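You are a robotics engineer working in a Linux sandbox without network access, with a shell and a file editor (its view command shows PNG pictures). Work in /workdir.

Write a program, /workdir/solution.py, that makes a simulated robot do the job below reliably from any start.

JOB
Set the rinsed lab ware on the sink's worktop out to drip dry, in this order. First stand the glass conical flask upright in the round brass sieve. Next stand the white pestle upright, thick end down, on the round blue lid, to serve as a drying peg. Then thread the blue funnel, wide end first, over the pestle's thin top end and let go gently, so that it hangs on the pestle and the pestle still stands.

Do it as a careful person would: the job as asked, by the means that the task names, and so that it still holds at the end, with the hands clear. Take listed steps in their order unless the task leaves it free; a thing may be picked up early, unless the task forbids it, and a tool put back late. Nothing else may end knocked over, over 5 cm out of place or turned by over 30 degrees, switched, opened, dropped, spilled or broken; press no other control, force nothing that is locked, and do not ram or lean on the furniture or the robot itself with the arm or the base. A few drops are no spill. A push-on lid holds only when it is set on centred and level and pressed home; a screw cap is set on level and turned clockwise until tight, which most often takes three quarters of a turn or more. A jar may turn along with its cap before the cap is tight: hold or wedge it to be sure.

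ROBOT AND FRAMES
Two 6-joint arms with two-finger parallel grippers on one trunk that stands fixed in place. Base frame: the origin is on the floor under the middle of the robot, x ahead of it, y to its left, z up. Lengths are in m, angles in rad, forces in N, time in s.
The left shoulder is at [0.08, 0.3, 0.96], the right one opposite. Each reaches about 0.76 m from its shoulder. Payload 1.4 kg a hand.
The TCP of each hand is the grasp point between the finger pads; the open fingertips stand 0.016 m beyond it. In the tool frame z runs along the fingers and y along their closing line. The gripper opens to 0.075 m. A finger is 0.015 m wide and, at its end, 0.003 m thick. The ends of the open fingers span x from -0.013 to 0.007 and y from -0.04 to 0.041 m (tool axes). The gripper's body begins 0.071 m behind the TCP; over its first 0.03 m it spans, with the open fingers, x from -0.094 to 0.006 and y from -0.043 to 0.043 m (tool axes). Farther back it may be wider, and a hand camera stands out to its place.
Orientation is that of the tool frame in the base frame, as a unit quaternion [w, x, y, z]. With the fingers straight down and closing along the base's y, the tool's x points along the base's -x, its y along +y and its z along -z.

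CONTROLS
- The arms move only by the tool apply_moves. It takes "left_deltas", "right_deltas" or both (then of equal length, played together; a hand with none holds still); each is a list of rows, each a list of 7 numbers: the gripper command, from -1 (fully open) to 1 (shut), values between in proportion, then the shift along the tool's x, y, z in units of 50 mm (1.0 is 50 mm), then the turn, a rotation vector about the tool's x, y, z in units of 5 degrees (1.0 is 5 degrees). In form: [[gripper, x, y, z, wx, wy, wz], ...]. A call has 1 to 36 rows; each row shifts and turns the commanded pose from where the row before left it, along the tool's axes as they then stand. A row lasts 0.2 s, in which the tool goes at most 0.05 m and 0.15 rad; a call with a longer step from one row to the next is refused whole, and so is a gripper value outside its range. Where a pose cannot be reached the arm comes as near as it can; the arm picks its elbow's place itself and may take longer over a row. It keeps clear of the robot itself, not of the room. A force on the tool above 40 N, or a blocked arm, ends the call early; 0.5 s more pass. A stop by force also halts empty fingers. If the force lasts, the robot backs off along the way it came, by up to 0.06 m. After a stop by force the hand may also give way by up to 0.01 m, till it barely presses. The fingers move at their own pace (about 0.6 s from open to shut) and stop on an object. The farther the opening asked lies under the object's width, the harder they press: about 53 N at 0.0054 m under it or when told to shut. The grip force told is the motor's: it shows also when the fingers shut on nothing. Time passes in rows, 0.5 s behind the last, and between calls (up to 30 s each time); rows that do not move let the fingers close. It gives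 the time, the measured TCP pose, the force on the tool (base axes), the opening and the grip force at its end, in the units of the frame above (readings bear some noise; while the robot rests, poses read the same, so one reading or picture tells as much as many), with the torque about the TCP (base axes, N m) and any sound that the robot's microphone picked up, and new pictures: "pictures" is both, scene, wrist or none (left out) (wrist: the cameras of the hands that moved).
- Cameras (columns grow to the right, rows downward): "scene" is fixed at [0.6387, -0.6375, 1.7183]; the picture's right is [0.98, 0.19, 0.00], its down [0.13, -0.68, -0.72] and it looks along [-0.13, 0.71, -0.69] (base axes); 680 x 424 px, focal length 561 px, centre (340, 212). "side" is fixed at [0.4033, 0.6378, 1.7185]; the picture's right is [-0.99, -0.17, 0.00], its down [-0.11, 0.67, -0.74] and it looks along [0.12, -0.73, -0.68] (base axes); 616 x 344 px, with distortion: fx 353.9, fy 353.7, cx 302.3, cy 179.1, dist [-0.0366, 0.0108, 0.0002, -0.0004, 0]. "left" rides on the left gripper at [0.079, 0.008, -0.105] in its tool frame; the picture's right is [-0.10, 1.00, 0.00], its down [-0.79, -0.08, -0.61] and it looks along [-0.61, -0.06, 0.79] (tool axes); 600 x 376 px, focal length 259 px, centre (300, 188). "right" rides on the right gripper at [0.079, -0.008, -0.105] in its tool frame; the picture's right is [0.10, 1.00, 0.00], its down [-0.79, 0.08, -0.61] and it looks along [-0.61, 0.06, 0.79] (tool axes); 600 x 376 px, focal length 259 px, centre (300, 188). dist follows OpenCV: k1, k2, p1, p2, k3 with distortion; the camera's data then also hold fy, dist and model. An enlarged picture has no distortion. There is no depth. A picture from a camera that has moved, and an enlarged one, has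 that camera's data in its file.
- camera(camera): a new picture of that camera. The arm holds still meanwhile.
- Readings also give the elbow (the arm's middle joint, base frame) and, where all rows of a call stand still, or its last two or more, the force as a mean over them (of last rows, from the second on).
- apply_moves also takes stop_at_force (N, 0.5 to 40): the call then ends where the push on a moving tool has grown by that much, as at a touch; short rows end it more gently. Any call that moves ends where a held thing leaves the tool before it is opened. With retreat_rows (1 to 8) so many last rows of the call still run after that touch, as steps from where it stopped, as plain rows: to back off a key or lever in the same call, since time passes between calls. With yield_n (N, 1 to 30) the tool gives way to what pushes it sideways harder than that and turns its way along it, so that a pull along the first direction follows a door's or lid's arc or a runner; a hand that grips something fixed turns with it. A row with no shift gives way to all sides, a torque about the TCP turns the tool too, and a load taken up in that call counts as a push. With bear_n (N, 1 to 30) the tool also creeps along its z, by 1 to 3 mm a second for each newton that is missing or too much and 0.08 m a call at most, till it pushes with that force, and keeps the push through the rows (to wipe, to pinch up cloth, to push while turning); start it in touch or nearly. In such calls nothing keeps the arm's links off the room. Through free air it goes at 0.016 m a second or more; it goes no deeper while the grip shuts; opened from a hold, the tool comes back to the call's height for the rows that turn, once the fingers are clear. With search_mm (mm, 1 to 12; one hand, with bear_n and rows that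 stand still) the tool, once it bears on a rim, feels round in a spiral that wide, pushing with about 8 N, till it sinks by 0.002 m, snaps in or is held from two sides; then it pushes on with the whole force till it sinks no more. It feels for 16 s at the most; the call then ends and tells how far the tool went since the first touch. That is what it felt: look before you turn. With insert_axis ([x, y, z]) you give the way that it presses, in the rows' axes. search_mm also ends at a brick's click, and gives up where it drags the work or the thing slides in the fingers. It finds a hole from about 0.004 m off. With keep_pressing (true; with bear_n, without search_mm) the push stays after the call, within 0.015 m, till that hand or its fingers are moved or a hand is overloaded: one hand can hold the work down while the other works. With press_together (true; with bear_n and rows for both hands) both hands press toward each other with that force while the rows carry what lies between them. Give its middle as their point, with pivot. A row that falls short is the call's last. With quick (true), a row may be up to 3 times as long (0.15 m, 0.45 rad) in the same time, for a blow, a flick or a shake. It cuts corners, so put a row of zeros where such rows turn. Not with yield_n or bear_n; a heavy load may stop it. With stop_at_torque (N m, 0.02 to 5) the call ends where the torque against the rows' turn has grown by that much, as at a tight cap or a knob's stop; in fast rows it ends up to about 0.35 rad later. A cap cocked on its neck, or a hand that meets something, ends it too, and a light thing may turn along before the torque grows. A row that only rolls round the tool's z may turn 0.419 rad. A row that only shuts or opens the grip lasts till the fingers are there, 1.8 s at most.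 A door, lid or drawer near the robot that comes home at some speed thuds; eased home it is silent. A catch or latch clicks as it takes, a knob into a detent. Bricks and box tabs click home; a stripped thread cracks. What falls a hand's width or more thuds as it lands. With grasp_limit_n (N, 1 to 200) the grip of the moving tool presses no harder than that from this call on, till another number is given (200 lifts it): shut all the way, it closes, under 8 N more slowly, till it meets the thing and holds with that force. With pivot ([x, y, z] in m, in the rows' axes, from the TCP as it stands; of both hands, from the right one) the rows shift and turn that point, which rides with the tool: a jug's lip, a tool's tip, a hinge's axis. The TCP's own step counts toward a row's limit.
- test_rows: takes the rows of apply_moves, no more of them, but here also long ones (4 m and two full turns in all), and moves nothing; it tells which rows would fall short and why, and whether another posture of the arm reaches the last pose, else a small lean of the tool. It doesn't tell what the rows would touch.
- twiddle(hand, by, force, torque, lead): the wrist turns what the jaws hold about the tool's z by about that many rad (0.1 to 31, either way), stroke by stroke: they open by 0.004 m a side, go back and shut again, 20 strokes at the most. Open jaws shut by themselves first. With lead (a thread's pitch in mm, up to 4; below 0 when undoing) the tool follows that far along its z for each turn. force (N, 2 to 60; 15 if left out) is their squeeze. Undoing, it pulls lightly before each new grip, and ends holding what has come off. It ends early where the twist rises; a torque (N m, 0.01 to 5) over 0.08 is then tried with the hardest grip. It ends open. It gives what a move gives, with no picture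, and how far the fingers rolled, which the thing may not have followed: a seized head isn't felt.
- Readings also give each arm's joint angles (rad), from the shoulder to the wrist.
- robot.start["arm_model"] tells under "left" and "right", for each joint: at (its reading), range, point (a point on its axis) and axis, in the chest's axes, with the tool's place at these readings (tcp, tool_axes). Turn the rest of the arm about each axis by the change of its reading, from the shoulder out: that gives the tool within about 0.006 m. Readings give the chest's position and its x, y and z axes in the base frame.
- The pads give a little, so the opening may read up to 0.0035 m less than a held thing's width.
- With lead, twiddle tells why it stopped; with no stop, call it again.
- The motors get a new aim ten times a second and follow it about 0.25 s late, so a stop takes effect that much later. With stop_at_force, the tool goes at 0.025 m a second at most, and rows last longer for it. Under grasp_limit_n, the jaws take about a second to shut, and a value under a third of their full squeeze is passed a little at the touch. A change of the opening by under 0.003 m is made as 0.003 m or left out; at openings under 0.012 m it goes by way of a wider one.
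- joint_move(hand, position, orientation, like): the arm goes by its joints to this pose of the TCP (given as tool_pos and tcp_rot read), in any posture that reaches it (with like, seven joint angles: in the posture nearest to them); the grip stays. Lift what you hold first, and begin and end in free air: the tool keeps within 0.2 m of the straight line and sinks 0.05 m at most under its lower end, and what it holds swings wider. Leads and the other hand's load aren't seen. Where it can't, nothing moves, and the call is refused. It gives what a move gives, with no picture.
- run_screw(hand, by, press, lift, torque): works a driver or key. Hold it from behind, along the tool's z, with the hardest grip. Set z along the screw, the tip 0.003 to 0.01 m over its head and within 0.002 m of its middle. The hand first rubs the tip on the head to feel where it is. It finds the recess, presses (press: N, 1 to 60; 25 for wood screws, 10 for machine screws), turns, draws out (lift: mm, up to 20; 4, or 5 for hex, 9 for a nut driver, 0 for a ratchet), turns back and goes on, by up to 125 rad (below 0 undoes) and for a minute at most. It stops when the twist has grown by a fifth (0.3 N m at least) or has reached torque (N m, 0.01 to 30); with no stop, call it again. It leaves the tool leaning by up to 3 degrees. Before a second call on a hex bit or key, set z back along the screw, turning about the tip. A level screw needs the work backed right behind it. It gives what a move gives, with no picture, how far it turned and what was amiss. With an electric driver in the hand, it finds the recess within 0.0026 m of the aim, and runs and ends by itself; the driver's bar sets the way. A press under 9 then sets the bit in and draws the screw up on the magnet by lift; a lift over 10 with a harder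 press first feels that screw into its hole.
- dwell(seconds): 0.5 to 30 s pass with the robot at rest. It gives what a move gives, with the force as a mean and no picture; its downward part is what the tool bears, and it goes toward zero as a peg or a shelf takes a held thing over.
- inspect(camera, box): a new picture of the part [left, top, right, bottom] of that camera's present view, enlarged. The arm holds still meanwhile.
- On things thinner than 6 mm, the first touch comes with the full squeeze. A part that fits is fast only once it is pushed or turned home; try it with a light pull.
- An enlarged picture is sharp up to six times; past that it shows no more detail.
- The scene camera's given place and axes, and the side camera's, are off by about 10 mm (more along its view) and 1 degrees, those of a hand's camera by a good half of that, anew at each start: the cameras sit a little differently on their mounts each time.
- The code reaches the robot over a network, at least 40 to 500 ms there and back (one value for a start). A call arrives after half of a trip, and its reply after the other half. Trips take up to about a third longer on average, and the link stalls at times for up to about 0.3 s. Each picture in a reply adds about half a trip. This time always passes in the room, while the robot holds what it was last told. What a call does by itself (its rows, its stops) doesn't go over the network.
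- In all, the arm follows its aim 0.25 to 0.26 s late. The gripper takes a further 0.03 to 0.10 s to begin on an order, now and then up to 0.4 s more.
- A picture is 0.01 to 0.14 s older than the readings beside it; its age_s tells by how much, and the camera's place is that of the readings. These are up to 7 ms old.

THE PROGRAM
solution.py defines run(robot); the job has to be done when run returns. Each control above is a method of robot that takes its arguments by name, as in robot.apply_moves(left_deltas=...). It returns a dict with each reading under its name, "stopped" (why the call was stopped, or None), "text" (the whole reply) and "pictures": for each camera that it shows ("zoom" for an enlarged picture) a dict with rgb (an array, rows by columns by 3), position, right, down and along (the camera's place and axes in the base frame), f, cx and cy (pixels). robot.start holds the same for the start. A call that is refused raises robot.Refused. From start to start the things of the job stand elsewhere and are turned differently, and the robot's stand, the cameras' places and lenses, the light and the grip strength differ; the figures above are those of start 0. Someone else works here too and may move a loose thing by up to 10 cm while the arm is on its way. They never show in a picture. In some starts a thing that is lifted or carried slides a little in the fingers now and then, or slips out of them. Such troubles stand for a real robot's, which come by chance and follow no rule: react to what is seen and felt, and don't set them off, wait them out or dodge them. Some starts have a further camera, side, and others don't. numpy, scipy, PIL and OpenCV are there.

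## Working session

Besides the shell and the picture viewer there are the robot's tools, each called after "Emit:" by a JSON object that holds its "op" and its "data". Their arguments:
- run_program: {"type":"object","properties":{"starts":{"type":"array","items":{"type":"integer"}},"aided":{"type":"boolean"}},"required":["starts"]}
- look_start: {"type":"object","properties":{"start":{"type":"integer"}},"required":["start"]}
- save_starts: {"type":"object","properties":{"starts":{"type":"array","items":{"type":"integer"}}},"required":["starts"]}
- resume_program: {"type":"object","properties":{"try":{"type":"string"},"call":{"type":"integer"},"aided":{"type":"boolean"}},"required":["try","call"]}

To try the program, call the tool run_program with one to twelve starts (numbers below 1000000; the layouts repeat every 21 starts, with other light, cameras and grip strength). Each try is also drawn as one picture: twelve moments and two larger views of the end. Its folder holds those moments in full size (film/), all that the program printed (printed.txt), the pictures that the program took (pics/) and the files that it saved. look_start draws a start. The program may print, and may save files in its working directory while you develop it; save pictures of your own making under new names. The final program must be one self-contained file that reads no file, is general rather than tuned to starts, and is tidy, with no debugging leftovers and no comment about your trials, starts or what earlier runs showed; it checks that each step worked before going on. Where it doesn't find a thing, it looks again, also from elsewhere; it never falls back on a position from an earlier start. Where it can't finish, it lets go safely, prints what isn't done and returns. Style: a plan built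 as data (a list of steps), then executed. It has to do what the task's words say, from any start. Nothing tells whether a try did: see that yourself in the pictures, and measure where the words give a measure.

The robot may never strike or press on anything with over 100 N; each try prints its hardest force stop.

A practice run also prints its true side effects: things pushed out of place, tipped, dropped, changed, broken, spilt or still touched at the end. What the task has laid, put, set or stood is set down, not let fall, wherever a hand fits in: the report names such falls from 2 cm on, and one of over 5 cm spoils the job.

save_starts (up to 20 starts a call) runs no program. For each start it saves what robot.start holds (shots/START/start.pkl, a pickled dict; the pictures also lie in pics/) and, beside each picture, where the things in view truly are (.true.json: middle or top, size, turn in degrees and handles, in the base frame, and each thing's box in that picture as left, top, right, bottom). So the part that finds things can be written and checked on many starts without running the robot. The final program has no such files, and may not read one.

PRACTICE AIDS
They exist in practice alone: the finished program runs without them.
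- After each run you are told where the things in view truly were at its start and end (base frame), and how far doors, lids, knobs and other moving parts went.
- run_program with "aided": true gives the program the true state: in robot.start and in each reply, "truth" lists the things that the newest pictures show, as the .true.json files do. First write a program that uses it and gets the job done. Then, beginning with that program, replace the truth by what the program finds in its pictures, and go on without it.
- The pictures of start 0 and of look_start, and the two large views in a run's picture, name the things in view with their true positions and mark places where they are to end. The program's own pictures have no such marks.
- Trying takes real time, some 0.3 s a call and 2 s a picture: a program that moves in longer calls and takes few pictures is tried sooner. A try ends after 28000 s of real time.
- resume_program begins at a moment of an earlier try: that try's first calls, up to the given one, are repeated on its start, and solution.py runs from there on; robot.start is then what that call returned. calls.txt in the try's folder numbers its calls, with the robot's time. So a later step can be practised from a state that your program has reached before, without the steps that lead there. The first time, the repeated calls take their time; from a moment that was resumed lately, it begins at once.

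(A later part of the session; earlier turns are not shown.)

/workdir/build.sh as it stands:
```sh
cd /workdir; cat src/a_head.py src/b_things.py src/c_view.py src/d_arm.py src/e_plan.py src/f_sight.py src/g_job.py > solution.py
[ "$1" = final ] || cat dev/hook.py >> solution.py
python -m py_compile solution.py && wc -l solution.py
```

```bash
cd /workdir; for r in runs/048*; do echo $r; grep -E "TRUE MOVE|TROUBLE|PLACE .* None|PICK funnel" $r/out.txt | sed -E 's/ +/ /g' | cut -c1-130; done; sh build.sh final; grep -nE "truth|open\(|DEV|pickle" solution.py; cp solution.py dev/final_049.py; cp -r src dev/src_049
```

```text
runs/048_start103
 69 TROUBLE the fingers fall short of the flask
 72 PICK funnel right r0.616 pitch26 [112. -2.] yaw0
126 TRUE MOVE flask [-8. 8. 0.] tilt 0 to [774. 34. 982.] hands [556, 112]
127 TRUE MOVE flask [-13. 7. 0.] tilt 0 to [761. 41. 982.] hands [546, 112]
128 TRUE MOVE flask [-11. 2. 0.] tilt 0 to [750. 43. 982.] hands [532, 104]
129 TRUE MOVE flask [-11. 3. 0.] tilt 0 to [739. 46. 982.] hands [522, 103]
130 TRUE MOVE flask [-14. 3. 0.] tilt 0 to [725. 49. 982.] hands [511, 105]
138 PLACE funnel None gap14.9 [ 25.6 114. -3. ] cost43
292 PLACE pestle None gap16.8 [ 8.7 120.1 4.7] cost38
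343 TROUBLE the pestle has slid in the fingers
415 PICK funnel right r0.619 pitch20 [88. -2.] yaw0
runs/048_start33
 62 PLACE flask None gap35.5 [ -3.9 132.5 14.8] cost34
261 PICK funnel right r0.430 pitch20 [88. -2.] yaw0
runs/048_start4
 69 PLACE flask None gap36.5 [ 14.2 129.5 -1. ] cost39
262 PICK funnel right r0.487 pitch20 [88. -2.] yaw0
runs/048_start40
 58 TROUBLE the fingers fall short of the flask
 61 PICK funnel right r0.619 pitch33 [112. -2.] yaw0
112 TRUE MOVE flask [-6. 8. 0.] tilt 0 to [778. 33. 982.] hands [559, 120]
113 TRUE MOVE flask [-7. 6. 0.] tilt 0 to [771. 39. 982.] hands [550, 113]
114 TRUE MOVE flask [-9. 7. 0.] tilt 0 to [762. 46. 982.] hands [542, 109]
115 TRUE MOVE flask [-10. 3. 0.] tilt 0 to [752. 49. 982.] hands [532, 105]
121 TRUE MOVE flask [-13. 3. 0.] tilt 0 to [729. 54. 982.] hands [512, 107]
129 PLACE funnel None gap15.0 [ 26.9 111.6 -2.8] cost42
326 PICK funnel right r0.620 pitch20 [88. -2.] yaw0
runs/048_start82
 58 TROUBLE the fingers fall short of the flask
 61 PICK funnel right r0.621 pitch33 [112. -2.] yaw0
116 TRUE MOVE flask [-12. 8. 0.] tilt 0 to [772. 33. 982.] hands [559, 116]
118 TRUE MOVE flask [-8. 2. 0.] tilt 0 to [763. 35. 982.] hands [545, 109]
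119 TRUE MOVE flask [-13. 2. 0.] tilt 0 to [750. 37. 982.] hands [537, 113]
120 TRUE MOVE flask [-12. 2. 0.] tilt 0 to [738. 39. 982.] hands [525, 109]
121 TRUE MOVE flask [-13. 1. 0.] tilt 0 to [725. 40. 982.] hands [514, 107]
129 PLACE funnel None gap15.2 [ 31.7 115.3 -4.8] cost44
328 PICK funnel right r0.624 pitch20 [88. -2.] yaw0
runs/048_start9
 69 PLACE flask None gap36.4 [ -4.2 136.7 2.5] cost31
255 PICK funnel right r0.464 pitch20 [88. -2.] yaw0
1403 solution.py
```

Emit:
{"op": "run_program", "data": {"starts": [136,137,138,139,140,141,142,143,144,145,146,147]}}

```text
start 136: the program ran to its end; ended at 325 s after 258 calls; force stops 0; side effects: none; picture: runs/049_start136/film.png
truly, at the start (base frame, m): conical flask middle [0.831, 0.216, 0.982], turned 99.0 degrees; test sieve middle [0.721, 0.396, 0.937], turned 135.0 degrees; porcelain pestle middle [0.747, 0.096, 0.97], turned 139.0 degrees; quicklime tub lid middle [0.561, 0.25, 0.916], turned -128.0 degrees; funnel middle [0.512, 0.034, 0.972], turned 123.0 degrees; lime remover bottle middle [0.736, -0.128, 1.045], turned 135.0 degrees; cupboard door middle [0.493, 0.3, 0.515], turned to 0.0 degrees (shut 0.0, open 94.0)
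truly, at the end (base frame, m): conical flask middle [0.691, 0.393, 0.994], turned 113.0 degrees; test sieve middle [0.721, 0.396, 0.937], turned 135.0 degrees; porcelain pestle middle [0.563, 0.251, 0.974], turned 151.0 degrees; quicklime tub lid middle [0.562, 0.249, 0.916], turned -128.0 degrees; funnel middle [0.554, 0.255, 1.025], turned 152.0 degrees
truly, parts that move: cupboard door turns from 0 (shut) to 94 (open) degrees: 0 at the start, 0 to 0 on the way, 0 at the end; lime remover bottle trigger turns from 0 (shut) to 20 (open) degrees: -0 at the start, -0 to -0 on the way, -0 at the end; tap lever turns from 0 (shut) to 40 (open) degrees: -0 at the start, -0 to -0 on the way, -0 at the end; tap spout turns from 0 (shut) to 60 (open) degrees: 0 at the start, 0 to 0 on the way, 0 at the end

start 137: the program ran to its end; ended at 216 s after 267 calls; force stops 0; side effects: none; picture: runs/049_start137/film.png
truly, at the start (base frame, m): conical flask middle [0.706, -0.014, 0.982], turned 3.0 degrees; test sieve middle [0.545, 0.2, 0.935], turned -180.0 degrees; porcelain pestle middle [0.75, -0.097, 0.97], turned -176.0 degrees; quicklime tub lid middle [0.526, -0.024, 0.916], turned 95.0 degrees; funnel middle [0.635, -0.193, 0.972], turned -98.0 degrees
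truly, at the end (base frame, m): conical flask middle [0.533, 0.19, 0.992], turned 26.0 degrees; test sieve middle [0.545, 0.2, 0.935], turned 180.0 degrees; porcelain pestle middle [0.527, -0.024, 0.974], turned -130.0 degrees; quicklime tub lid middle [0.526, -0.024, 0.916], turned 95.0 degrees; funnel middle [0.529, -0.034, 1.025], turned -80.0 degrees
truly, parts that move: lime remover bottle trigger turns from 0 (shut) to 20 (open) degrees: -0 at the start, -0 to -0 on the way, -0 at the end
the funnel has moved

start 138: the program ran to its end; ended at 563 s after 490 calls; force stops 0; side effects: none; picture: runs/049_start138/film.png
truly, at the start (base frame, m): conical flask middle [0.828, -0.218, 0.982], turned 117.0 degrees; test sieve middle [0.76, 0.094, 0.935], turned 89.0 degrees; porcelain pestle middle [0.599, -0.257, 0.97], turned -158.0 degrees; quicklime tub lid middle [0.541, -0.05, 0.916], turned -33.0 degrees; funnel middle [0.467, -0.197, 0.972], turned 135.0 degrees
truly, at the end (base frame, m): conical flask middle [0.751, 0.096, 0.992], turned 149.0 degrees; test sieve middle [0.76, 0.094, 0.935], turned 89.0 degrees; porcelain pestle middle [0.542, -0.049, 0.974], turned -155.0 degrees; quicklime tub lid middle [0.541, -0.05, 0.916], turned -33.0 degrees; funnel middle [0.532, -0.045, 1.025], turned 159.0 degrees
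truly, parts that move: lime remover bottle trigger turns from 0 (shut) to 20 (open) degrees: -0 at the start, -0 to -0 on the way, -0 at the end
the flask has moved

start 139: the program ran to its end; ended at 302 s after 260 calls; force stops 0; side effects: none; picture: runs/049_start139/film.png
truly, at the start (base frame, m): conical flask middle [0.775, 0.184, 0.982], turned -162.0 degrees; test sieve middle [0.716, 0.486, 0.935], turned 135.0 degrees; porcelain pestle middle [0.618, 0.106, 0.97], turned -143.0 degrees; quicklime tub lid middle [0.602, 0.319, 0.916], turned -143.0 degrees; funnel middle [0.44, 0.248, 0.972], turned -125.0 degrees
truly, at the end (base frame, m): conical flask middle [0.701, 0.482, 0.992], turned -137.0 degrees; test sieve middle [0.716, 0.486, 0.935], turned 135.0 degrees; porcelain pestle middle [0.606, 0.32, 0.974], turned -132.0 degrees; quicklime tub lid middle [0.604, 0.318, 0.916], turned -143.0 degrees; funnel middle [0.601, 0.311, 1.025], turned -116.0 degrees
truly, parts that move: lime remover bottle trigger turns from 0 (shut) to 20 (open) degrees: -0 at the start, -0 to -0 on the way, -0 at the end

start 140: the program ran to its end; ended at 262 s after 284 calls; force stops 0; side effects: none; picture: runs/049_start140/film.png
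truly, at the start (base frame, m): conical flask middle [0.61, 0.085, 0.982], turned 22.0 degrees; test sieve middle [0.702, 0.377, 0.935], turned 12.0 degrees; porcelain pestle middle [0.542, -0.017, 0.97], turned 153.0 degrees; quicklime tub lid middle [0.521, 0.234, 0.916], turned 34.0 degrees; funnel middle [0.41, 0.099, 0.972], turned 135.0 degrees; lime remover bottle middle [0.672, -0.191, 1.045], turned 135.0 degrees; lime remover bottle trigger middle [0.698, -0.217, 1.135], turned to -0.0 degrees (shut 0.0, open 20.0); cupboard door middle [0.493, 0.3, 0.515], turned to 0.0 degrees (shut 0.0, open 94.0)
truly, at the end (base frame, m): conical flask middle [0.701, 0.377, 0.992], turned 51.0 degrees; test sieve middle [0.702, 0.377, 0.935], turned 12.0 degrees; porcelain pestle middle [0.523, 0.233, 0.974], turned 162.0 degrees; quicklime tub lid middle [0.522, 0.234, 0.916], turned 34.0 degrees; funnel middle [0.514, 0.237, 1.025], turned 157.0 degrees
truly, parts that move: lime remover bottle trigger turns from 0 (shut) to 20 (open) degrees: -0 at the start, -0 to -0 on the way, -0 at the end; cupboard door turns from 0 (shut) to 94 (open) degrees: 0 at the start, 0 to 0 on the way, 0 at the end
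the flask has moved

start 141: the program ran to its end; ended at 308 s after 301 calls; force stops 0; side effects: none; picture: runs/049_start141/film.png
truly, at the start (base frame, m): conical flask middle [0.647, 0.163, 0.982], turned -48.0 degrees; test sieve middle [0.709, 0.413, 0.937], turned -135.0 degrees; porcelain pestle middle [0.631, 0.04, 0.97], turned 48.0 degrees; quicklime tub lid middle [0.525, 0.281, 0.916], turned 135.0 degrees; funnel middle [0.452, 0.065, 0.972], turned -93.0 degrees; lime remover bottle middle [0.666, -0.115, 1.045], turned 135.0 degrees; cupboard door middle [0.493, 0.3, 0.515], turned to 0.0 degrees (shut 0.0, open 94.0); lime remover bottle trigger middle [0.692, -0.141, 1.135], turned to -0.0 degrees (shut 0.0, open 20.0)
truly, at the end (base frame, m): conical flask middle [0.708, 0.415, 0.994], turned -26.0 degrees; test sieve middle [0.709, 0.413, 0.937], turned -135.0 degrees; porcelain pestle middle [0.526, 0.281, 0.974], turned 81.0 degrees; quicklime tub lid middle [0.527, 0.281, 0.916], turned 135.0 degrees; funnel middle [0.531, 0.272, 1.026], turned -64.0 degrees
truly, parts that move: cupboard door turns from 0 (shut) to 94 (open) degrees: 0 at the start, 0 to 0 on the way, 0 at the end; lime remover bottle trigger turns from 0 (shut) to 20 (open) degrees: -0 at the start, -0 to -0 on the way, -0 at the end

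start 142: the program ran to its end; ended at 232 s after 260 calls; force stops 0; side effects: none; picture: runs/049_start142/film.png
truly, at the start (base frame, m): conical flask middle [0.694, 0.032, 0.982], turned -10.0 degrees; test sieve middle [0.519, 0.1, 0.935], turned -180.0 degrees; porcelain pestle middle [0.653, -0.19, 0.97], turned 78.0 degrees; quicklime tub lid middle [0.519, -0.08, 0.916], turned -180.0 degrees; funnel middle [0.503, -0.277, 0.972], turned 20.0 degrees
truly, at the end (base frame, m): conical flask middle [0.521, 0.101, 0.992], turned -11.0 degrees; test sieve middle [0.519, 0.1, 0.935], turned -180.0 degrees; porcelain pestle middle [0.521, -0.08, 0.974], turned 102.0 degrees; quicklime tub lid middle [0.52, -0.08, 0.916], turned -180.0 degrees; funnel middle [0.528, -0.073, 1.026], turned 41.0 degrees
truly, parts that move: lime remover bottle trigger turns from 0 (shut) to 20 (open) degrees: -0 at the start, -0 to -0 on the way, -0 at the end

start 143: the program ran to its end; ended at 228 s after 270 calls; force stops 0; side effects: none; picture: runs/049_start143/film.png
truly, at the start (base frame, m): conical flask middle [0.781, -0.223, 0.982], turned 44.0 degrees; test sieve middle [0.755, 0.053, 0.937], turned 40.0 degrees; porcelain pestle middle [0.554, -0.248, 0.97], turned 54.0 degrees; quicklime tub lid middle [0.586, -0.063, 0.916], turned 135.0 degrees; funnel middle [0.437, -0.172, 0.972], turned -92.0 degrees
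truly, at the end (base frame, m): conical flask middle [0.729, 0.039, 0.994], turned 44.0 degrees; test sieve middle [0.755, 0.053, 0.937], turned 40.0 degrees; porcelain pestle middle [0.588, -0.062, 0.974], turned 52.0 degrees; quicklime tub lid middle [0.587, -0.063, 0.916], turned 135.0 degrees; funnel middle [0.589, -0.072, 1.026], turned -88.0 degrees
truly, parts that move: lime remover bottle trigger turns from 0 (shut) to 20 (open) degrees: -0 at the start, -0 to -0 on the way, -0 at the end

start 144: the program ran to its end; ended at 211 s after 261 calls; force stops 0; side effects: none; picture: runs/049_start144/film.png
truly, at the start (base frame, m): conical flask middle [0.752, 0.172, 0.982], turned 172.0 degrees; test sieve middle [0.512, 0.207, 0.935], turned -88.0 degrees; porcelain pestle middle [0.747, -0.075, 0.97], turned -135.0 degrees; quicklime tub lid middle [0.539, 0.02, 0.916], turned -180.0 degrees; funnel middle [0.516, -0.155, 0.972], turned 172.0 degrees
truly, at the end (base frame, m): conical flask middle [0.5, 0.21, 0.992], turned -154.0 degrees; test sieve middle [0.512, 0.207, 0.935], turned -88.0 degrees; porcelain pestle middle [0.541, 0.021, 0.974], turned -102.0 degrees; quicklime tub lid middle [0.539, 0.02, 0.916], turned 180.0 degrees; funnel middle [0.531, 0.02, 1.025], turned -171.0 degrees
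truly, parts that move: tap lever turns from 0 (shut) to 40 (open) degrees: -0 at the start, -0 to -0 on the way, -0 at the end; tap spout turns from 0 (shut) to 60 (open) degrees: 0 at the start, 0 to 0 on the way, 0 at the end; lime remover bottle trigger turns from 0 (shut) to 20 (open) degrees: -0 at the start, -0 to -0 on the way, -0 at the end

start 145: the program ran to its end; ended at 410 s after 401 calls; force stops 0; side effects: none; picture: runs/049_start145/film.png
truly, at the start (base frame, m): conical flask middle [0.784, 0.025, 0.982], turned 75.0 degrees; test sieve middle [0.57, 0.193, 0.937], turned -97.0 degrees; porcelain pestle middle [0.777, -0.129, 0.97], turned -123.0 degrees; quicklime tub lid middle [0.573, -0.03, 0.916], turned -180.0 degrees; funnel middle [0.661, -0.227, 0.972], turned -172.0 degrees
truly, at the end (base frame, m): conical flask middle [0.557, 0.195, 0.994], turned 84.0 degrees; test sieve middle [0.57, 0.193, 0.937], turned -97.0 degrees; porcelain pestle middle [0.576, -0.03, 0.974], turned -98.0 degrees; quicklime tub lid middle [0.574, -0.029, 0.916], turned -180.0 degrees; funnel middle [0.567, -0.035, 1.025], turned -148.0 degrees
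truly, parts that move: lime remover bottle trigger turns from 0 (shut) to 20 (open) degrees: -0 at the start, -0 to -0 on the way, -0 at the end
the fingers fall short of the flask

start 146: the program ran to its end; ended at 261 s after 288 calls; force stops 0; side effects: none; picture: runs/049_start146/film.png
truly, at the start (base frame, m): conical flask middle [0.805, 0.15, 0.982], turned 113.0 degrees; test sieve middle [0.749, 0.352, 0.937], turned -127.0 degrees; porcelain pestle middle [0.517, -0.054, 0.97], turned -177.0 degrees; quicklime tub lid middle [0.546, 0.256, 0.916], turned 131.0 degrees; funnel middle [0.448, 0.058, 0.972], turned -23.0 degrees; lime remover bottle middle [0.682, -0.181, 1.045], turned 135.0 degrees; lime remover bottle trigger middle [0.708, -0.207, 1.135], turned to -0.0 degrees (shut 0.0, open 20.0); cupboard door middle [0.493, 0.3, 0.515], turned to 0.0 degrees (shut 0.0, open 94.0)
truly, at the end (base frame, m): conical flask middle [0.737, 0.352, 0.994], turned 131.0 degrees; test sieve middle [0.749, 0.352, 0.937], turned -127.0 degrees; porcelain pestle middle [0.547, 0.256, 0.974], turned -163.0 degrees; quicklime tub lid middle [0.546, 0.256, 0.916], turned 131.0 degrees; funnel middle [0.557, 0.257, 1.026], turned 5.0 degrees
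truly, parts that move: lime remover bottle trigger turns from 0 (shut) to 20 (open) degrees: -0 at the start, -0 to -0 on the way, -0 at the end; cupboard door turns from 0 (shut) to 94 (open) degrees: 0 at the start, 0 to 0 on the way, 0 at the end; tap lever turns from 0 (shut) to 40 (open) degrees: -0 at the start, -0 to -0 on the way, -0 at the end

start 147: the program ran to its end; ended at 208 s after 265 calls; force stops 0; side effects: none; picture: runs/049_start147/film.png
truly, at the start (base frame, m): conical flask middle [0.734, 0.037, 0.982], turned 56.0 degrees; test sieve middle [0.552, 0.2, 0.935], turned -180.0 degrees; porcelain pestle middle [0.714, -0.201, 0.97], turned -6.0 degrees; quicklime tub lid middle [0.5, 0.006, 0.916], turned 175.0 degrees; funnel middle [0.666, -0.101, 0.972], turned -5.0 degrees
truly, at the end (base frame, m): conical flask middle [0.54, 0.201, 0.992], turned 37.0 degrees; test sieve middle [0.552, 0.2, 0.935], turned 180.0 degrees; porcelain pestle middle [0.5, 0.008, 0.974], turned 21.0 degrees; quicklime tub lid middle [0.5, 0.006, 0.916], turned 175.0 degrees; funnel middle [0.51, 0.01, 1.026], turned 13.0 degrees
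truly, parts that move: lime remover bottle trigger turns from 0 (shut) to 20 (open) degrees: -0 at the start, -0 to -0 on the way, -0 at the end
the funnel has moved
```

View /workdir/runs/049_start138/film.png

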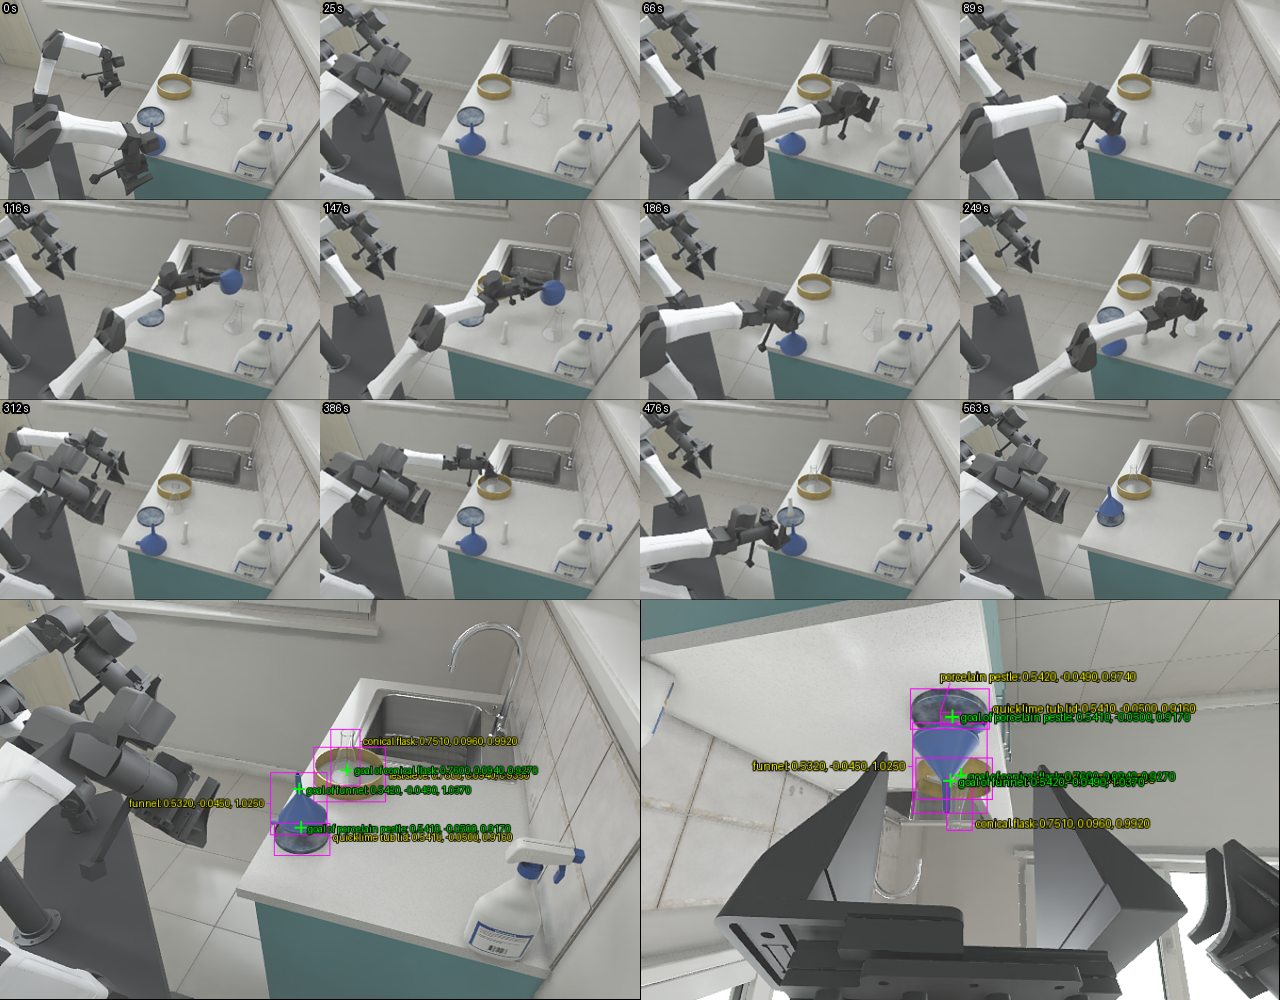

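Emit:
{"op": "run_program", "data": {"starts": [148,149,150,151,152,153,154,155,156,159,166,167]}}

```text
start 148: the program crashed; ended at 383 s after 319 calls; force stops 0; side effects: none; picture: runs/050_start148/film.png
truly, at the start (base frame, m): conical flask middle [0.773, 0.002, 0.982], turned -46.0 degrees; test sieve middle [0.628, 0.234, 0.937], turned -96.0 degrees; porcelain pestle middle [0.636, -0.119, 0.97], turned 56.0 degrees; quicklime tub lid middle [0.515, 0.021, 0.916], turned 174.0 degrees; funnel middle [0.508, -0.172, 0.972], turned -73.0 degrees
truly, at the end (base frame, m): conical flask middle [0.804, 0.169, 0.982], turned -48.0 degrees; test sieve middle [0.628, 0.234, 0.937], turned -96.0 degrees; porcelain pestle middle [0.636, -0.119, 0.97], turned 56.0 degrees; quicklime tub lid middle [0.515, 0.022, 0.916], turned 174.0 degrees; funnel middle [0.517, -0.165, 0.972], turned -70.0 degrees; lime remover bottle middle [0.91, -0.16, 1.045], turned -180.0 degrees; lime remover bottle trigger middle [0.946, -0.16, 1.135], turned to -0.0 degrees (shut 0.0, open 20.0); tap lever middle [0.988, 0.53, 0.982], turned to -0.0 degrees (shut 0.0, open 40.0)
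truly, parts that move: lime remover bottle trigger turns from 0 (shut) to 20 (open) degrees: -0 at the start, -0 to -0 on the way, -0 at the end; tap lever turns from 0 (shut) to 40 (open) degrees: -0 at the start, -0 to -0 on the way, -0 at the end
et = ret.dtype.type(ret / rcount)
solution.py:405: RuntimeWarning: Mean of empty slice.
  if share < 0.15 or share * self.project(points, tangents)[2].mean() < 0.15:
solution.py:385: RuntimeWarning: Mean of empty slice.
  scale, rng = self.scale(points.mean(0)), np.random.default_rng(0)
  ret = um.true_divide(
Traceback (most recent call last):
  File "solution.py", line 1402, in run
    for step in Job(robot).execute(PLAN):
                ~~~~~~~~~~~~~~~~~~^^^^^^
  File "solution.py", line 1388, in execute
    self.advance(todo()[0])
    ~~~~~~~~~~~~^^^^^^^^^^^
  File "solution.py", line 1353, in advance
    arm = self.pick(thing, target, aim)
  File "solution.py", line 1216, in pick
    self.check(arm, [thing], 1)
    ~~~~~~~~~~^^^^^^^^^^^^^^^^^
  File "solution.py", line 1084, in check
    for thing, vote in sight.look(focus, sight.best_cameras(focus, count, arm)).items():
                       ~~~~~~~~~~^^^^^^^^^^^^^^^^^^^^^^^^^^^^^^^^^^^^^^^^^^^^^^
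  File "solution.py", line 926, in look
    votes[thing] += self.update(view, thing)
                    ~~~~~~~~~~~^^^^^^^^^^^^^
  File "solution.py", line 892, in update
    seen, after, evidence = view.locate(thing, before, self.besides(thing))
                            ~~~~~~~~~~~^^^^^^^^^^^^^^^^^^^^^^^^^^^^^^^^^^^^
  File "solution.py", line 407, in locate
    x, scale = self.seek(model, root, others), self.scale(points.mean(0))
               ~~~~~~~~~^^^^^^^^^^^^^^^^^^^^^
  File "solution.py", line 393, in seek
    merit = self.evidence((points - model.p) @ spin + model.p + twists[:, None, :3], tangents @ spin,
            ~~~~~~~~~~~~~^^^^^^^^^^^^^^^^^^^^^^^^^^^^^^^^^^^^^^^^^^^^^^^^^^^^^^^^^^^^^^^^^^^^^^^^^^^^
  File "solution.py", line 339, in evidence
    edge = self.field(blur)[row, col]
           ~~~~~~~~~~^^^^^^
  File "solution.py", line 325, in field
    level = max(0, int(round(2 * np.log2(blur))))
                       ~~~~~^^^^^^^^^^^^^^^^^^^
ValueError: cannot convert float NaN to integer

start 149: the program ran to its end; ended at 561 s after 412 calls; force stops 0; side effects: none; picture: runs/050_start149/film.png
truly, at the start (base frame, m): conical flask middle [0.742, 0.029, 0.982], turned -90.0 degrees; test sieve middle [0.697, 0.371, 0.935], turned 61.0 degrees; porcelain pestle middle [0.474, 0.012, 0.97], turned -159.0 degrees; quicklime tub lid middle [0.544, 0.219, 0.916], turned 135.0 degrees; funnel middle [0.4, 0.132, 0.972], turned 144.0 degrees; lime remover bottle middle [0.686, -0.177, 1.045], turned 135.0 degrees; lime remover bottle trigger middle [0.712, -0.203, 1.135], turned to -0.0 degrees (shut 0.0, open 20.0); cupboard door middle [0.493, 0.3, 0.515], turned to 0.0 degrees (shut 0.0, open 94.0)
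truly, at the end (base frame, m): conical flask middle [0.668, 0.368, 0.992], turned -34.0 degrees; test sieve middle [0.697, 0.371, 0.935], turned 61.0 degrees; porcelain pestle middle [0.546, 0.219, 0.974], turned -156.0 degrees; quicklime tub lid middle [0.545, 0.219, 0.916], turned 135.0 degrees; funnel middle [0.537, 0.222, 1.026], turned 160.0 degrees
truly, parts that move: lime remover bottle trigger turns from 0 (shut) to 20 (open) degrees: -0 at the start, -0 to -0 on the way, -0 at the end; cupboard door turns from 0 (shut) to 94 (open) degrees: 0 at the start, 0 to 0 on the way, 0 at the end
the flask has moved

start 150: the program ran to its end; ended at 264 s after 271 calls; force stops 0; side effects: none; picture: runs/050_start150/film.png
truly, at the start (base frame, m): conical flask middle [0.773, 0.102, 0.982], turned 68.0 degrees; test sieve middle [0.572, 0.192, 0.937], turned -95.0 degrees; porcelain pestle middle [0.731, -0.077, 0.97], turned -95.0 degrees; quicklime tub lid middle [0.593, -0.03, 0.916], turned -180.0 degrees; funnel middle [0.568, -0.208, 0.972], turned 44.0 degrees
truly, at the end (base frame, m): conical flask middle [0.559, 0.194, 0.994], turned 40.0 degrees; test sieve middle [0.572, 0.192, 0.937], turned -95.0 degrees; porcelain pestle middle [0.594, -0.028, 0.974], turned -86.0 degrees; quicklime tub lid middle [0.593, -0.03, 0.916], turned 180.0 degrees; funnel middle [0.598, -0.02, 1.026], turned 63.0 degrees
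truly, parts that move: lime remover bottle trigger turns from 0 (shut) to 20 (open) degrees: -0 at the start, -0 to -0 on the way, -0 at the end

start 151: the program ran to its end; ended at 318 s after 364 calls; force stops 0; side effects: none; picture: runs/050_start151/film.png
truly, at the start (base frame, m): conical flask middle [0.752, -0.21, 0.982], turned 36.0 degrees; test sieve middle [0.734, 0.115, 0.935], turned 135.0 degrees; porcelain pestle middle [0.673, -0.175, 0.97], turned -132.0 degrees; quicklime tub lid middle [0.607, -0.013, 0.916], turned 135.0 degrees; funnel middle [0.526, -0.2, 0.972], turned -163.0 degrees; lime remover bottle middle [0.748, -0.409, 1.045], turned 135.0 degrees
truly, at the end (base frame, m): conical flask middle [0.718, 0.118, 0.992], turned 59.0 degrees; test sieve middle [0.734, 0.115, 0.935], turned 135.0 degrees; porcelain pestle middle [0.604, -0.014, 0.974], turned -142.0 degrees; quicklime tub lid middle [0.606, -0.013, 0.916], turned 135.0 degrees; funnel middle [0.596, -0.019, 1.025], turned -148.0 degrees
truly, parts that move: lime remover bottle trigger turns from 0 (shut) to 20 (open) degrees: -0 at the start, -0 to -0 on the way, -0 at the end
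the flask has moved
the flask has slid in the fingers

start 152: the program ran to its end; ended at 321 s after 291 calls; force stops 0; side effects: none; picture: runs/050_start152/film.png
truly, at the start (base frame, m): conical flask middle [0.807, 0.125, 0.982], turned -48.0 degrees; test sieve middle [0.618, 0.28, 0.937], turned 2.0 degrees; porcelain pestle middle [0.792, -0.116, 0.97], turned 104.0 degrees; quicklime tub lid middle [0.628, 0.081, 0.916], turned 178.0 degrees; funnel middle [0.604, -0.086, 0.972], turned -171.0 degrees
truly, at the end (base frame, m): conical flask middle [0.589, 0.281, 0.994], turned -47.0 degrees; test sieve middle [0.618, 0.28, 0.937], turned 2.0 degrees; porcelain pestle middle [0.625, 0.084, 0.974], turned 124.0 degrees; quicklime tub lid middle [0.628, 0.081, 0.916], turned 178.0 degrees; funnel middle [0.616, 0.08, 1.026], turned -158.0 degrees
truly, parts that move: lime remover bottle trigger turns from 0 (shut) to 20 (open) degrees: -0 at the start, -0 to -0 on the way, -0 at the end

start 153: the program ran to its end; ended at 263 s after 277 calls; force stops 0; side effects: none; picture: runs/050_start153/film.png
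truly, at the start (base frame, m): conical flask middle [0.747, -0.075, 0.982], turned 46.0 degrees; test sieve middle [0.697, 0.131, 0.937], turned 53.0 degrees; porcelain pestle middle [0.561, -0.272, 0.97], turned -47.0 degrees; quicklime tub lid middle [0.545, -0.022, 0.916], turned 135.0 degrees; funnel middle [0.433, -0.131, 0.972], turned -62.0 degrees; lime remover bottle middle [0.686, -0.418, 1.045], turned 135.0 degrees
truly, at the end (base frame, m): conical flask middle [0.671, 0.112, 0.994], turned 62.0 degrees; test sieve middle [0.697, 0.131, 0.937], turned 53.0 degrees; porcelain pestle middle [0.545, -0.022, 0.974], turned -34.0 degrees; quicklime tub lid middle [0.546, -0.021, 0.916], turned 135.0 degrees; funnel middle [0.55, -0.03, 1.025], turned -58.0 degrees
truly, parts that move: lime remover bottle trigger turns from 0 (shut) to 20 (open) degrees: -0 at the start, -0 to -0 on the way, -0 at the end

start 154: the program ran to its end; ended at 271 s after 280 calls; force stops 0; side effects: none; picture: runs/050_start154/film.png
truly, at the start (base frame, m): conical flask middle [0.618, 0.399, 0.982], turned 11.0 degrees; test sieve middle [0.449, 0.567, 0.935], turned -75.0 degrees; porcelain pestle middle [0.602, 0.224, 0.97], turned -93.0 degrees; quicklime tub lid middle [0.377, 0.323, 0.916], turned 160.0 degrees; funnel middle [0.395, 0.154, 0.972], turned 12.0 degrees
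truly, at the end (base frame, m): conical flask middle [0.451, 0.568, 0.992], turned 33.0 degrees; test sieve middle [0.449, 0.567, 0.935], turned -75.0 degrees; porcelain pestle middle [0.382, 0.324, 0.974], turned -80.0 degrees; quicklime tub lid middle [0.381, 0.324, 0.916], turned 160.0 degrees; funnel middle [0.389, 0.33, 1.026], turned 42.0 degrees
truly, parts that move: lime remover bottle trigger turns from 0 (shut) to 20 (open) degrees: -0 at the start, -0 to -0 on the way, -0 at the end
the flask has moved

start 155: the program ran to its end; ended at 322 s after 280 calls; force stops 0; side effects: none; picture: runs/050_start155/film.png
truly, at the start (base frame, m): conical flask middle [0.656, 0.071, 0.982], turned -82.0 degrees; test sieve middle [0.512, 0.25, 0.935], turned -180.0 degrees; porcelain pestle middle [0.662, -0.141, 0.97], turned -52.0 degrees; quicklime tub lid middle [0.512, 0.07, 0.916], turned -180.0 degrees; funnel middle [0.518, -0.147, 0.972], turned 88.0 degrees
truly, at the end (base frame, m): conical flask middle [0.519, 0.252, 0.992], turned -79.0 degrees; test sieve middle [0.512, 0.25, 0.935], turned 180.0 degrees; porcelain pestle middle [0.513, 0.071, 0.974], turned -47.0 degrees; quicklime tub lid middle [0.513, 0.07, 0.916], turned 180.0 degrees; funnel middle [0.509, 0.08, 1.026], turned 110.0 degrees
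truly, parts that move: lime remover bottle trigger turns from 0 (shut) to 20 (open) degrees: -0 at the start, -0 to -0 on the way, -0 at the end

start 156: the program ran to its end; ended at 520 s after 498 calls; force stops 0; side effects: none; picture: runs/050_start156/film.png
truly, at the start (base frame, m): conical flask middle [0.789, -0.137, 0.982], turned -117.0 degrees; test sieve middle [0.757, 0.141, 0.935], turned -53.0 degrees; porcelain pestle middle [0.646, -0.233, 0.97], turned -64.0 degrees; quicklime tub lid middle [0.606, -0.002, 0.916], turned 135.0 degrees; funnel middle [0.464, -0.084, 0.972], turned -59.0 degrees; lime remover bottle middle [0.748, -0.398, 1.045], turned 135.0 degrees
truly, at the end (base frame, m): conical flask middle [0.746, 0.145, 0.992], turned -137.0 degrees; test sieve middle [0.757, 0.141, 0.935], turned -53.0 degrees; porcelain pestle middle [0.608, -0.001, 0.974], turned -21.0 degrees; quicklime tub lid middle [0.608, -0.001, 0.916], turned 135.0 degrees; funnel middle [0.613, -0.01, 1.026], turned -59.0 degrees
truly, parts that move: lime remover bottle trigger turns from 0 (shut) to 20 (open) degrees: -0 at the start, -0 to -0 on the way, -0 at the end
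the flask has moved

start 159: the program ran to its end; ended at 476 s after 379 calls; force stops 0; side effects: none; picture: runs/050_start159/film.png
truly, at the start (base frame, m): conical flask middle [0.828, -0.218, 0.982], turned 117.0 degrees; test sieve middle [0.76, 0.094, 0.935], turned 89.0 degrees; porcelain pestle middle [0.599, -0.257, 0.97], turned -158.0 degrees; quicklime tub lid middle [0.541, -0.05, 0.916], turned -33.0 degrees; funnel middle [0.467, -0.197, 0.972], turned 135.0 degrees
truly, at the end (base frame, m): conical flask middle [0.731, 0.104, 0.992], turned 145.0 degrees; test sieve middle [0.76, 0.094, 0.935], turned 89.0 degrees; porcelain pestle middle [0.542, -0.049, 0.974], turned -160.0 degrees; quicklime tub lid middle [0.542, -0.05, 0.916], turned -33.0 degrees; funnel middle [0.533, -0.044, 1.025], turned 150.0 degrees
truly, parts that move: lime remover bottle trigger turns from 0 (shut) to 20 (open) degrees: -0 at the start, -0 to -0 on the way, -0 at the end
the right arm stopped: stopped in row 14 (right hand): the held thing left the tool; the commanded pose is now the measured one

start 166: the program ran to its end; ended at 447 s after 420 calls; force stops 0; side effects: none; picture: runs/050_start166/film.png
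truly, at the start (base frame, m): conical flask middle [0.784, 0.025, 0.982], turned 75.0 degrees; test sieve middle [0.57, 0.193, 0.937], turned -97.0 degrees; porcelain pestle middle [0.777, -0.129, 0.97], turned -123.0 degrees; quicklime tub lid middle [0.573, -0.03, 0.916], turned -180.0 degrees; funnel middle [0.661, -0.227, 0.972], turned -172.0 degrees
truly, at the end (base frame, m): conical flask middle [0.556, 0.197, 0.994], turned 78.0 degrees; test sieve middle [0.569, 0.194, 0.937], turned -97.0 degrees; porcelain pestle middle [0.575, -0.031, 0.974], turned -99.0 degrees; quicklime tub lid middle [0.574, -0.03, 0.916], turned 180.0 degrees; funnel middle [0.566, -0.036, 1.025], turned -150.0 degrees
truly, parts that move: lime remover bottle trigger turns from 0 (shut) to 20 (open) degrees: -0 at the start, -0 to -0 on the way, -0 at the end
the fingers fall short of the flask
the pestle has slid in the fingers

start 167: the program ran to its end; ended at 222 s after 280 calls; force stops 0; side effects: none; picture: runs/050_start167/film.png
truly, at the start (base frame, m): conical flask middle [0.805, 0.15, 0.982], turned 113.0 degrees; test sieve middle [0.749, 0.352, 0.937], turned -127.0 degrees; porcelain pestle middle [0.517, -0.054, 0.97], turned -177.0 degrees; quicklime tub lid middle [0.546, 0.256, 0.916], turned 131.0 degrees; funnel middle [0.448, 0.058, 0.972], turned -23.0 degrees; lime remover bottle middle [0.682, -0.181, 1.045], turned 135.0 degrees; lime remover bottle trigger middle [0.708, -0.207, 1.135], turned to -0.0 degrees (shut 0.0, open 20.0); cupboard door middle [0.493, 0.3, 0.515], turned to 0.0 degrees (shut 0.0, open 94.0)
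truly, at the end (base frame, m): conical flask middle [0.735, 0.351, 0.994], turned 134.0 degrees; test sieve middle [0.749, 0.352, 0.937], turned -127.0 degrees; porcelain pestle middle [0.549, 0.254, 0.974], turned -153.0 degrees; quicklime tub lid middle [0.547, 0.257, 0.916], turned 131.0 degrees; funnel middle [0.559, 0.255, 1.026], turned 4.0 degrees
truly, parts that move: lime remover bottle trigger turns from 0 (shut) to 20 (open) degrees: -0 at the start, -0 to -0 on the way, -0 at the end; cupboard door turns from 0 (shut) to 94 (open) degrees: 0 at the start, 0 to 0 on the way, 0 at the end
the flask has moved
```

```bash
cd /workdir; cat runs/050_start148/printed.txt | head -30; ls runs/050_start148 runs/050_start148/pics | head -30; tail -n 30 runs/050_start148/calls.txt | cut -c1-200; cat src/c_view.py
```

```text
the flask has moved
the flask cannot be taken to where it is needed
solution.py:380: RuntimeWarning: Mean of empty slice.
  return points[free], tangents[free], free.mean()
numpy/_core/_methods.py:144: RuntimeWarning: invalid value encountered in scalar divide
  ret = ret.dtype.type(ret / rcount)
solution.py:405: RuntimeWarning: Mean of empty slice.
  if share < 0.15 or share * self.project(points, tangents)[2].mean() < 0.15:
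solution.py:385: RuntimeWarning: Mean of empty slice.
  scale, rng = self.scale(points.mean(0)), np.random.default_rng(0)
numpy/_core/_methods.py:136: RuntimeWarning: invalid value encountered in divide
  ret = um.true_divide(
Traceback (most recent call last):
  File "solution.py", line 1402, in run
    for step in Job(robot).execute(PLAN):
                ~~~~~~~~~~~~~~~~~~^^^^^^
  File "solution.py", line 1388, in execute
    self.advance(todo()[0])
    ~~~~~~~~~~~~^^^^^^^^^^^
  File "solution.py", line 1353, in advance
    arm = self.pick(thing, target, aim)
  File "solution.py", line 1216, in pick
    self.check(arm, [thing], 1)
    ~~~~~~~~~~^^^^^^^^^^^^^^^^^
  File "solution.py", line 1084, in check
    for thing, vote in sight.look(focus, sight.best_cameras(focus, count, arm)).items():
runs/050_start148:
calls.txt
film
film.png
pics
printed.txt
solution.py

runs/050_start148/pics:
000_left.json
000_left.png
000_right.json
000_right.png
000_scene.json
000_scene.png
000_side.json
000_side.png
001_zoom.json
001_zoom.png
002_zoom.json
002_zoom.png
009_zoom.json
009_zoom.png
010_zoom.json
010_zoom.png
011_zoom.json
011_zoom.png
012_zoom.json
012_zoom.png
013_zoom.json
290 356.9 s apply_moves
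291 357.2 s inspect
292 357.8 s inspect
293 358.2 s inspect
294 358.7 s inspect
295 361.1 s apply_moves
296 363.6 s apply_moves
297 363.8 s inspect
298 364.4 s inspect
299 366.8 s apply_moves
300 367.1 s inspect
301 367.6 s inspect
302 369.5 s apply_moves
303 369.8 s inspect
304 370.4 s inspect
305 372.6 s apply_moves
306 372.9 s inspect
307 373.4 s inspect
308 373.9 s inspect
309 374.4 s inspect
310 374.9 s inspect
311 376.9 s apply_moves
312 377.2 s inspect
313 377.7 s inspect
314 378.2 s inspect
315 378.7 s inspect
316 380.5 s apply_moves
317 382.5 s apply_moves
318 382.8 s inspect
319 383.3 s inspect


class Camera:
    """A camera on its rig: an arm, or a stand of its own."""

    def __init__(self, name, picture, arm=None):
        axes = Rotation.from_matrix(np.c_[picture["right"], picture["down"], picture["along"]]).as_matrix()
        eye = Body(picture["position"], axes)
        self.name, self.first, self.rig = name, picture, arm or eye
        self.mount = self.rig.inverse() @ eye
        self.f, self.centre = picture["f"], np.array([picture["cx"], picture["cy"]])
        self.size = np.array(picture["rgb"].shape[1::-1])

    @property
    def eye(self):
        return self.rig @ self.mount

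    def box(self, points):
        """The part of its picture to enlarge for these points; None where they are out of view."""
        q = self.eye.inverse().place(points)
        uv = self.centre + self.f * q[:, :2] / np.maximum(q[:, 2:], 1e-3)
        low, high = np.clip([uv.min(0), uv.max(0)], 0, self.size)
        if (high - low).min() < 8:
            return None
        half = self.size / 2 * np.clip(((high - low) / self.size).max(), 0.18, 0.98)
        middle = np.clip((low + high) / 2, half, self.size - half)
        return np.r_[middle - half, middle + half].astype(int).tolist()


class View:
    """A picture; it holds as long as its camera stays where it is."""
    COARSE = 4

    def __init__(self, camera, picture, arms=()):
        self.camera, self.f = camera, picture["f"]
        self.centre = np.array([picture["cx"], picture["cy"]]) - 0.5
        self.image = picture["rgb"].astype(np.float32)
        self.size = np.array(self.image.shape[1::-1])
        self.fields = {}
        self.clear = self.clear_depth(arms)

    def clear_depth(self, arms):
        """Over a coarse grid of pixels: how far the view is free of the arms."""
        eye = self.camera.eye
        cols, rows = np.meshgrid(*[np.arange(self.COARSE // 2, n + self.COARSE, self.COARSE) for n in self.size])
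        rays = unit(np.dstack([(np.dstack([cols, rows]) - self.centre) / self.f, np.ones(cols.shape)]))
        depth = np.full(cols.shape, np.inf)
        for arm in arms:
            _, middles, radii = arm.balls(arm.p, arm.R, arm.gap)
            for middle, radius in zip(eye.inverse().place(middles), radii):
                if np.linalg.norm(middle) > radius + 0.028:
                    along = rays @ middle
                    hit = (along > 0) & (middle @ middle - along ** 2 < radius ** 2)
                    depth[hit] = np.minimum(depth, along * rays[..., 2])[hit]
        depth[[0, -2, -1]] = depth[:, [0, -2, -1]] = 0
        return depth

    def project(self, points, tangents):
        """For edge points: their pixels, the edges' normals in the picture, and whether they are in sight."""
        eye = self.camera.eye
        q, t = ((points - eye.p) @ eye.R).astype(np.float32), (tangents @ eye.R).astype(np.float32)
        flat = q[..., :2] / np.maximum(q[..., 2:], 1e-3)
        uv = self.centre + self.f * flat
        normals = unit(t[..., :2] - flat * t[..., 2:])[..., ::-1] * [1, -1]
        col, row = np.moveaxis(np.clip(uv, 0, self.size - 1).astype(int) // self.COARSE, -1, 0)
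        return uv, normals, (q[..., 2] > 0.02) & (q[..., 2] < self.clear[row, col])

    def scale(self, point):
        """Pixels to the metre at a point."""
        eye = self.camera.eye
        return self.f / max((point - eye.p) @ eye.R[:, 2], 0.05)

    def field(self, blur):
        """The edges as vectors of twice their normals' angle, up to 1 long, blurred by so many pixels."""
        level = max(0, int(round(2 * np.log2(blur))))
        if level not in self.fields:
            blur = 2 ** (level / 2)
            smooth = cv2.GaussianBlur(self.image, (0, 0), max(0.7, 0.4 * blur))
            gx, gy = (cv2.Sobel(smooth, cv2.CV_32F, *order) for order in ((1, 0), (0, 1)))
            tensor = np.dstack([(gx * gx - gy * gy).sum(2), 2 * (gx * gy).sum(2), (gx * gx + gy * gy).sum(2)])
            tensor = cv2.GaussianBlur(tensor, (0, 0), 0.7 * blur)
            self.fields[level] = tensor[..., :2] / (tensor[..., 2:] + 1.5 * np.median(tensor[..., 2]) + 1)
        return self.fields[level]

    def evidence(self, points, tangents, blur, least=0.25):
        """For outlines: above 0 where the picture shows them, below 0 where it should and does not."""
        uv, n, shown = self.project(points, tangents)
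        col, row = np.moveaxis(np.clip(uv + 0.5, 0, self.size - 1).astype(int), -1, 0)
        edge = self.field(blur)[row, col]
        agree = edge[..., 0] * (n[..., 0] ** 2 - n[..., 1] ** 2) + edge[..., 1] * 2 * n[..., 0] * n[..., 1]
        return ((agree - least) * shown).mean(-1)

    def edges(self, uv, normals, reach, band):
        """The nearest strong edge, or band of edges, along each normal: its offset in pixels and its strength."""
        pad = int(6 + 4 * band)
        across, along = np.arange(-2 * reach - pad, 2 * reach + pad + 1) / 2, np.arange(-3, 4) * 1.5
        spots = (uv[:, None, None] + across[:, None, None] * normals[:, None, None]
                 + along[:, None] * (normals[:, ::-1] * [1, -1])[:, None, None]).astype(np.float32)
        cut = cv2.remap(self.image, spots.reshape(len(uv), -1, 2), None, cv2.INTER_LINEAR,
                        borderMode=cv2.BORDER_REPLICATE).reshape(*spots.shape[:3], 3).mean(2)
        slope = np.linalg.norm(gaussian_filter1d(cut, 2, axis=1, order=1), axis=2)
        slope = gaussian_filter1d(slope, 2 * band + 0.1, axis=1)[:, pad - 1:1 - pad]
        a, b, c, across = slope[:, :-2], slope[:, 1:-1], slope[:, 2:], across[pad:-pad]
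        merit = ((b >= a) & (b > c)) * np.sqrt(b) * np.exp(-(across / reach) ** 2)
        best = np.arange(len(uv)), merit.argmax(1)
        offset = across[best[1]] + 0.25 * (a - c)[best] / np.minimum((a - 2 * b + c)[best], -1e-6)
        return offset, b[best] * (merit[best] > 0)

    def sweep(self, thing, feet):
        """The evidence for the thing standing upright at each of these feet (of one height)."""
        model, eye = Thing(thing.name, (0, 0, 0)), self.camera.eye.p - feet
        ring = np.round(np.log(np.hypot(eye[:, 0], eye[:, 1]) + 0.02) / 0.2)
        found = np.zeros(len(feet))
        for k in np.unique(ring):
            at = np.flatnonzero(ring == k)
            points, tangents = model.outline(np.array([np.exp(0.2 * k) - 0.02, 0, eye[0, 2]]), 60)
            blur = 0.003 * self.scale(feet[at].mean(0))
            for part in np.array_split(at, len(at) // 3000 + 1):
                spin = turn(-np.arctan2(eye[part, 1], eye[part, 0])[:, None] * UP)
                found[part] = self.evidence(points @ spin + feet[part, None], tangents @ spin, min(blur, 4))
        return found

    def outline(self, model, others, count):
        """A model's edges, less those behind the others, and the share of them that this leaves."""
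        eye = self.camera.eye.p
        points, tangents = model.outline(eye, count)
        free = np.ones(len(points), bool)
        for other in others:
            free &= ~other.hides(eye, points)
        return points[free], tangents[free], free.mean()

    def seek(self, model, root, others):
        """The likeliest pose of a model by random search, as multiples of the columns of root."""
        points, tangents, _ = self.outline(model, others, 60)
        scale, rng = self.scale(points.mean(0)), np.random.default_rng(0)
        unsure = np.linalg.norm(root[:3]) + 0.08 * np.linalg.norm(root[3:])
        tries = 1.25 * rng.normal(size=(int(np.clip(3e7 * unsure ** 2, 200, 8000)), 6))
        best = np.zeros((1, 6))
        for blur, keep in ((0.003, 60), (0.002, 30), (0.002, 10), (0.0012, 5), (0.0012, 1)):
            tries = np.vstack([best, tries])
            twists = tries @ root.T
            spin = turn(-twists[:, 3:])
            merit = self.evidence((points - model.p) @ spin + model.p + twists[:, None, :3], tangents @ spin,
                                  blur * scale) - 0.005 * (tries ** 2).sum(1)
            best = tries[np.argsort(-merit)[:keep]]
            size = (len(best) * min(25, len(tries) // keep + 10), 6)
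            tries = best[rng.integers(len(best), size=size[0])] \
                + min(0.6, 3 * blur / unsure) * rng.normal(size=size) * rng.uniform(0.2, 1.5, (size[0], 1))
        return best[0]

    def locate(self, model, doubt, others=()):
        """Fit a model whose pose has the covariance doubt. Gives the fitted model, its covariance, the evidence."""
        root, eye = np.linalg.cholesky(doubt), self.camera.eye
        points, tangents, share = self.outline(model, others, 60)
        if share < 0.15 or share * self.project(points, tangents)[2].mean() < 0.15:
            return model, doubt, 0.0
        x, scale = self.seek(model, root, others), self.scale(points.mean(0))
        error = np.hypot(0.3, (0.0004 + 0.5 * model.band) * scale)
        for reach in np.array([0.0025, 0.0018, 0.0012, 0.0012]) + model.band:
            reach, guess = max(2, round(reach * scale)), model.moved(root @ x)
            points, tangents, share = self.outline(guess, others, 140)
            uv, n, shown = self.project(points, tangents)
            if shown.sum() < 12:
                return model, doubt, 0.0
            offset, strength = self.edges(uv, n, reach, model.band * scale)
            q = eye.inverse().place(points)
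            slope = (np.c_[n, -(n * q[:, :2]).sum(1) / q[:, 2]] * self.f / q[:, 2:]) @ eye.R.T
            swell = np.sign(((points - guess.middle) * slope).sum(1))
            J = np.c_[np.c_[slope, np.cross(points - guess.p, slope)] @ root, 0.7 * error * swell]
            trust = shown * strength ** 2 / (strength ** 2 + 0.5) / error ** 2 / 8
            step = np.zeros(7)
            for width in (1.0, 0.7, 0.5, 0.5):
                weight = trust / (1 + ((offset - J @ step) / (width * reach)) ** 2) ** 2
                unsure = np.linalg.inv(J.T @ (J * weight[:, None]) + np.eye(7))
                step = unsure @ (J.T @ (weight * offset) - np.r_[x, 0])
            x = x + step[:6]
        evidence = share * self.evidence(points, tangents, 0.0012 * scale, model.faintest)
        return model.moved(root @ x), root @ unsure[:6, :6] @ root.T, float(evidence)
```

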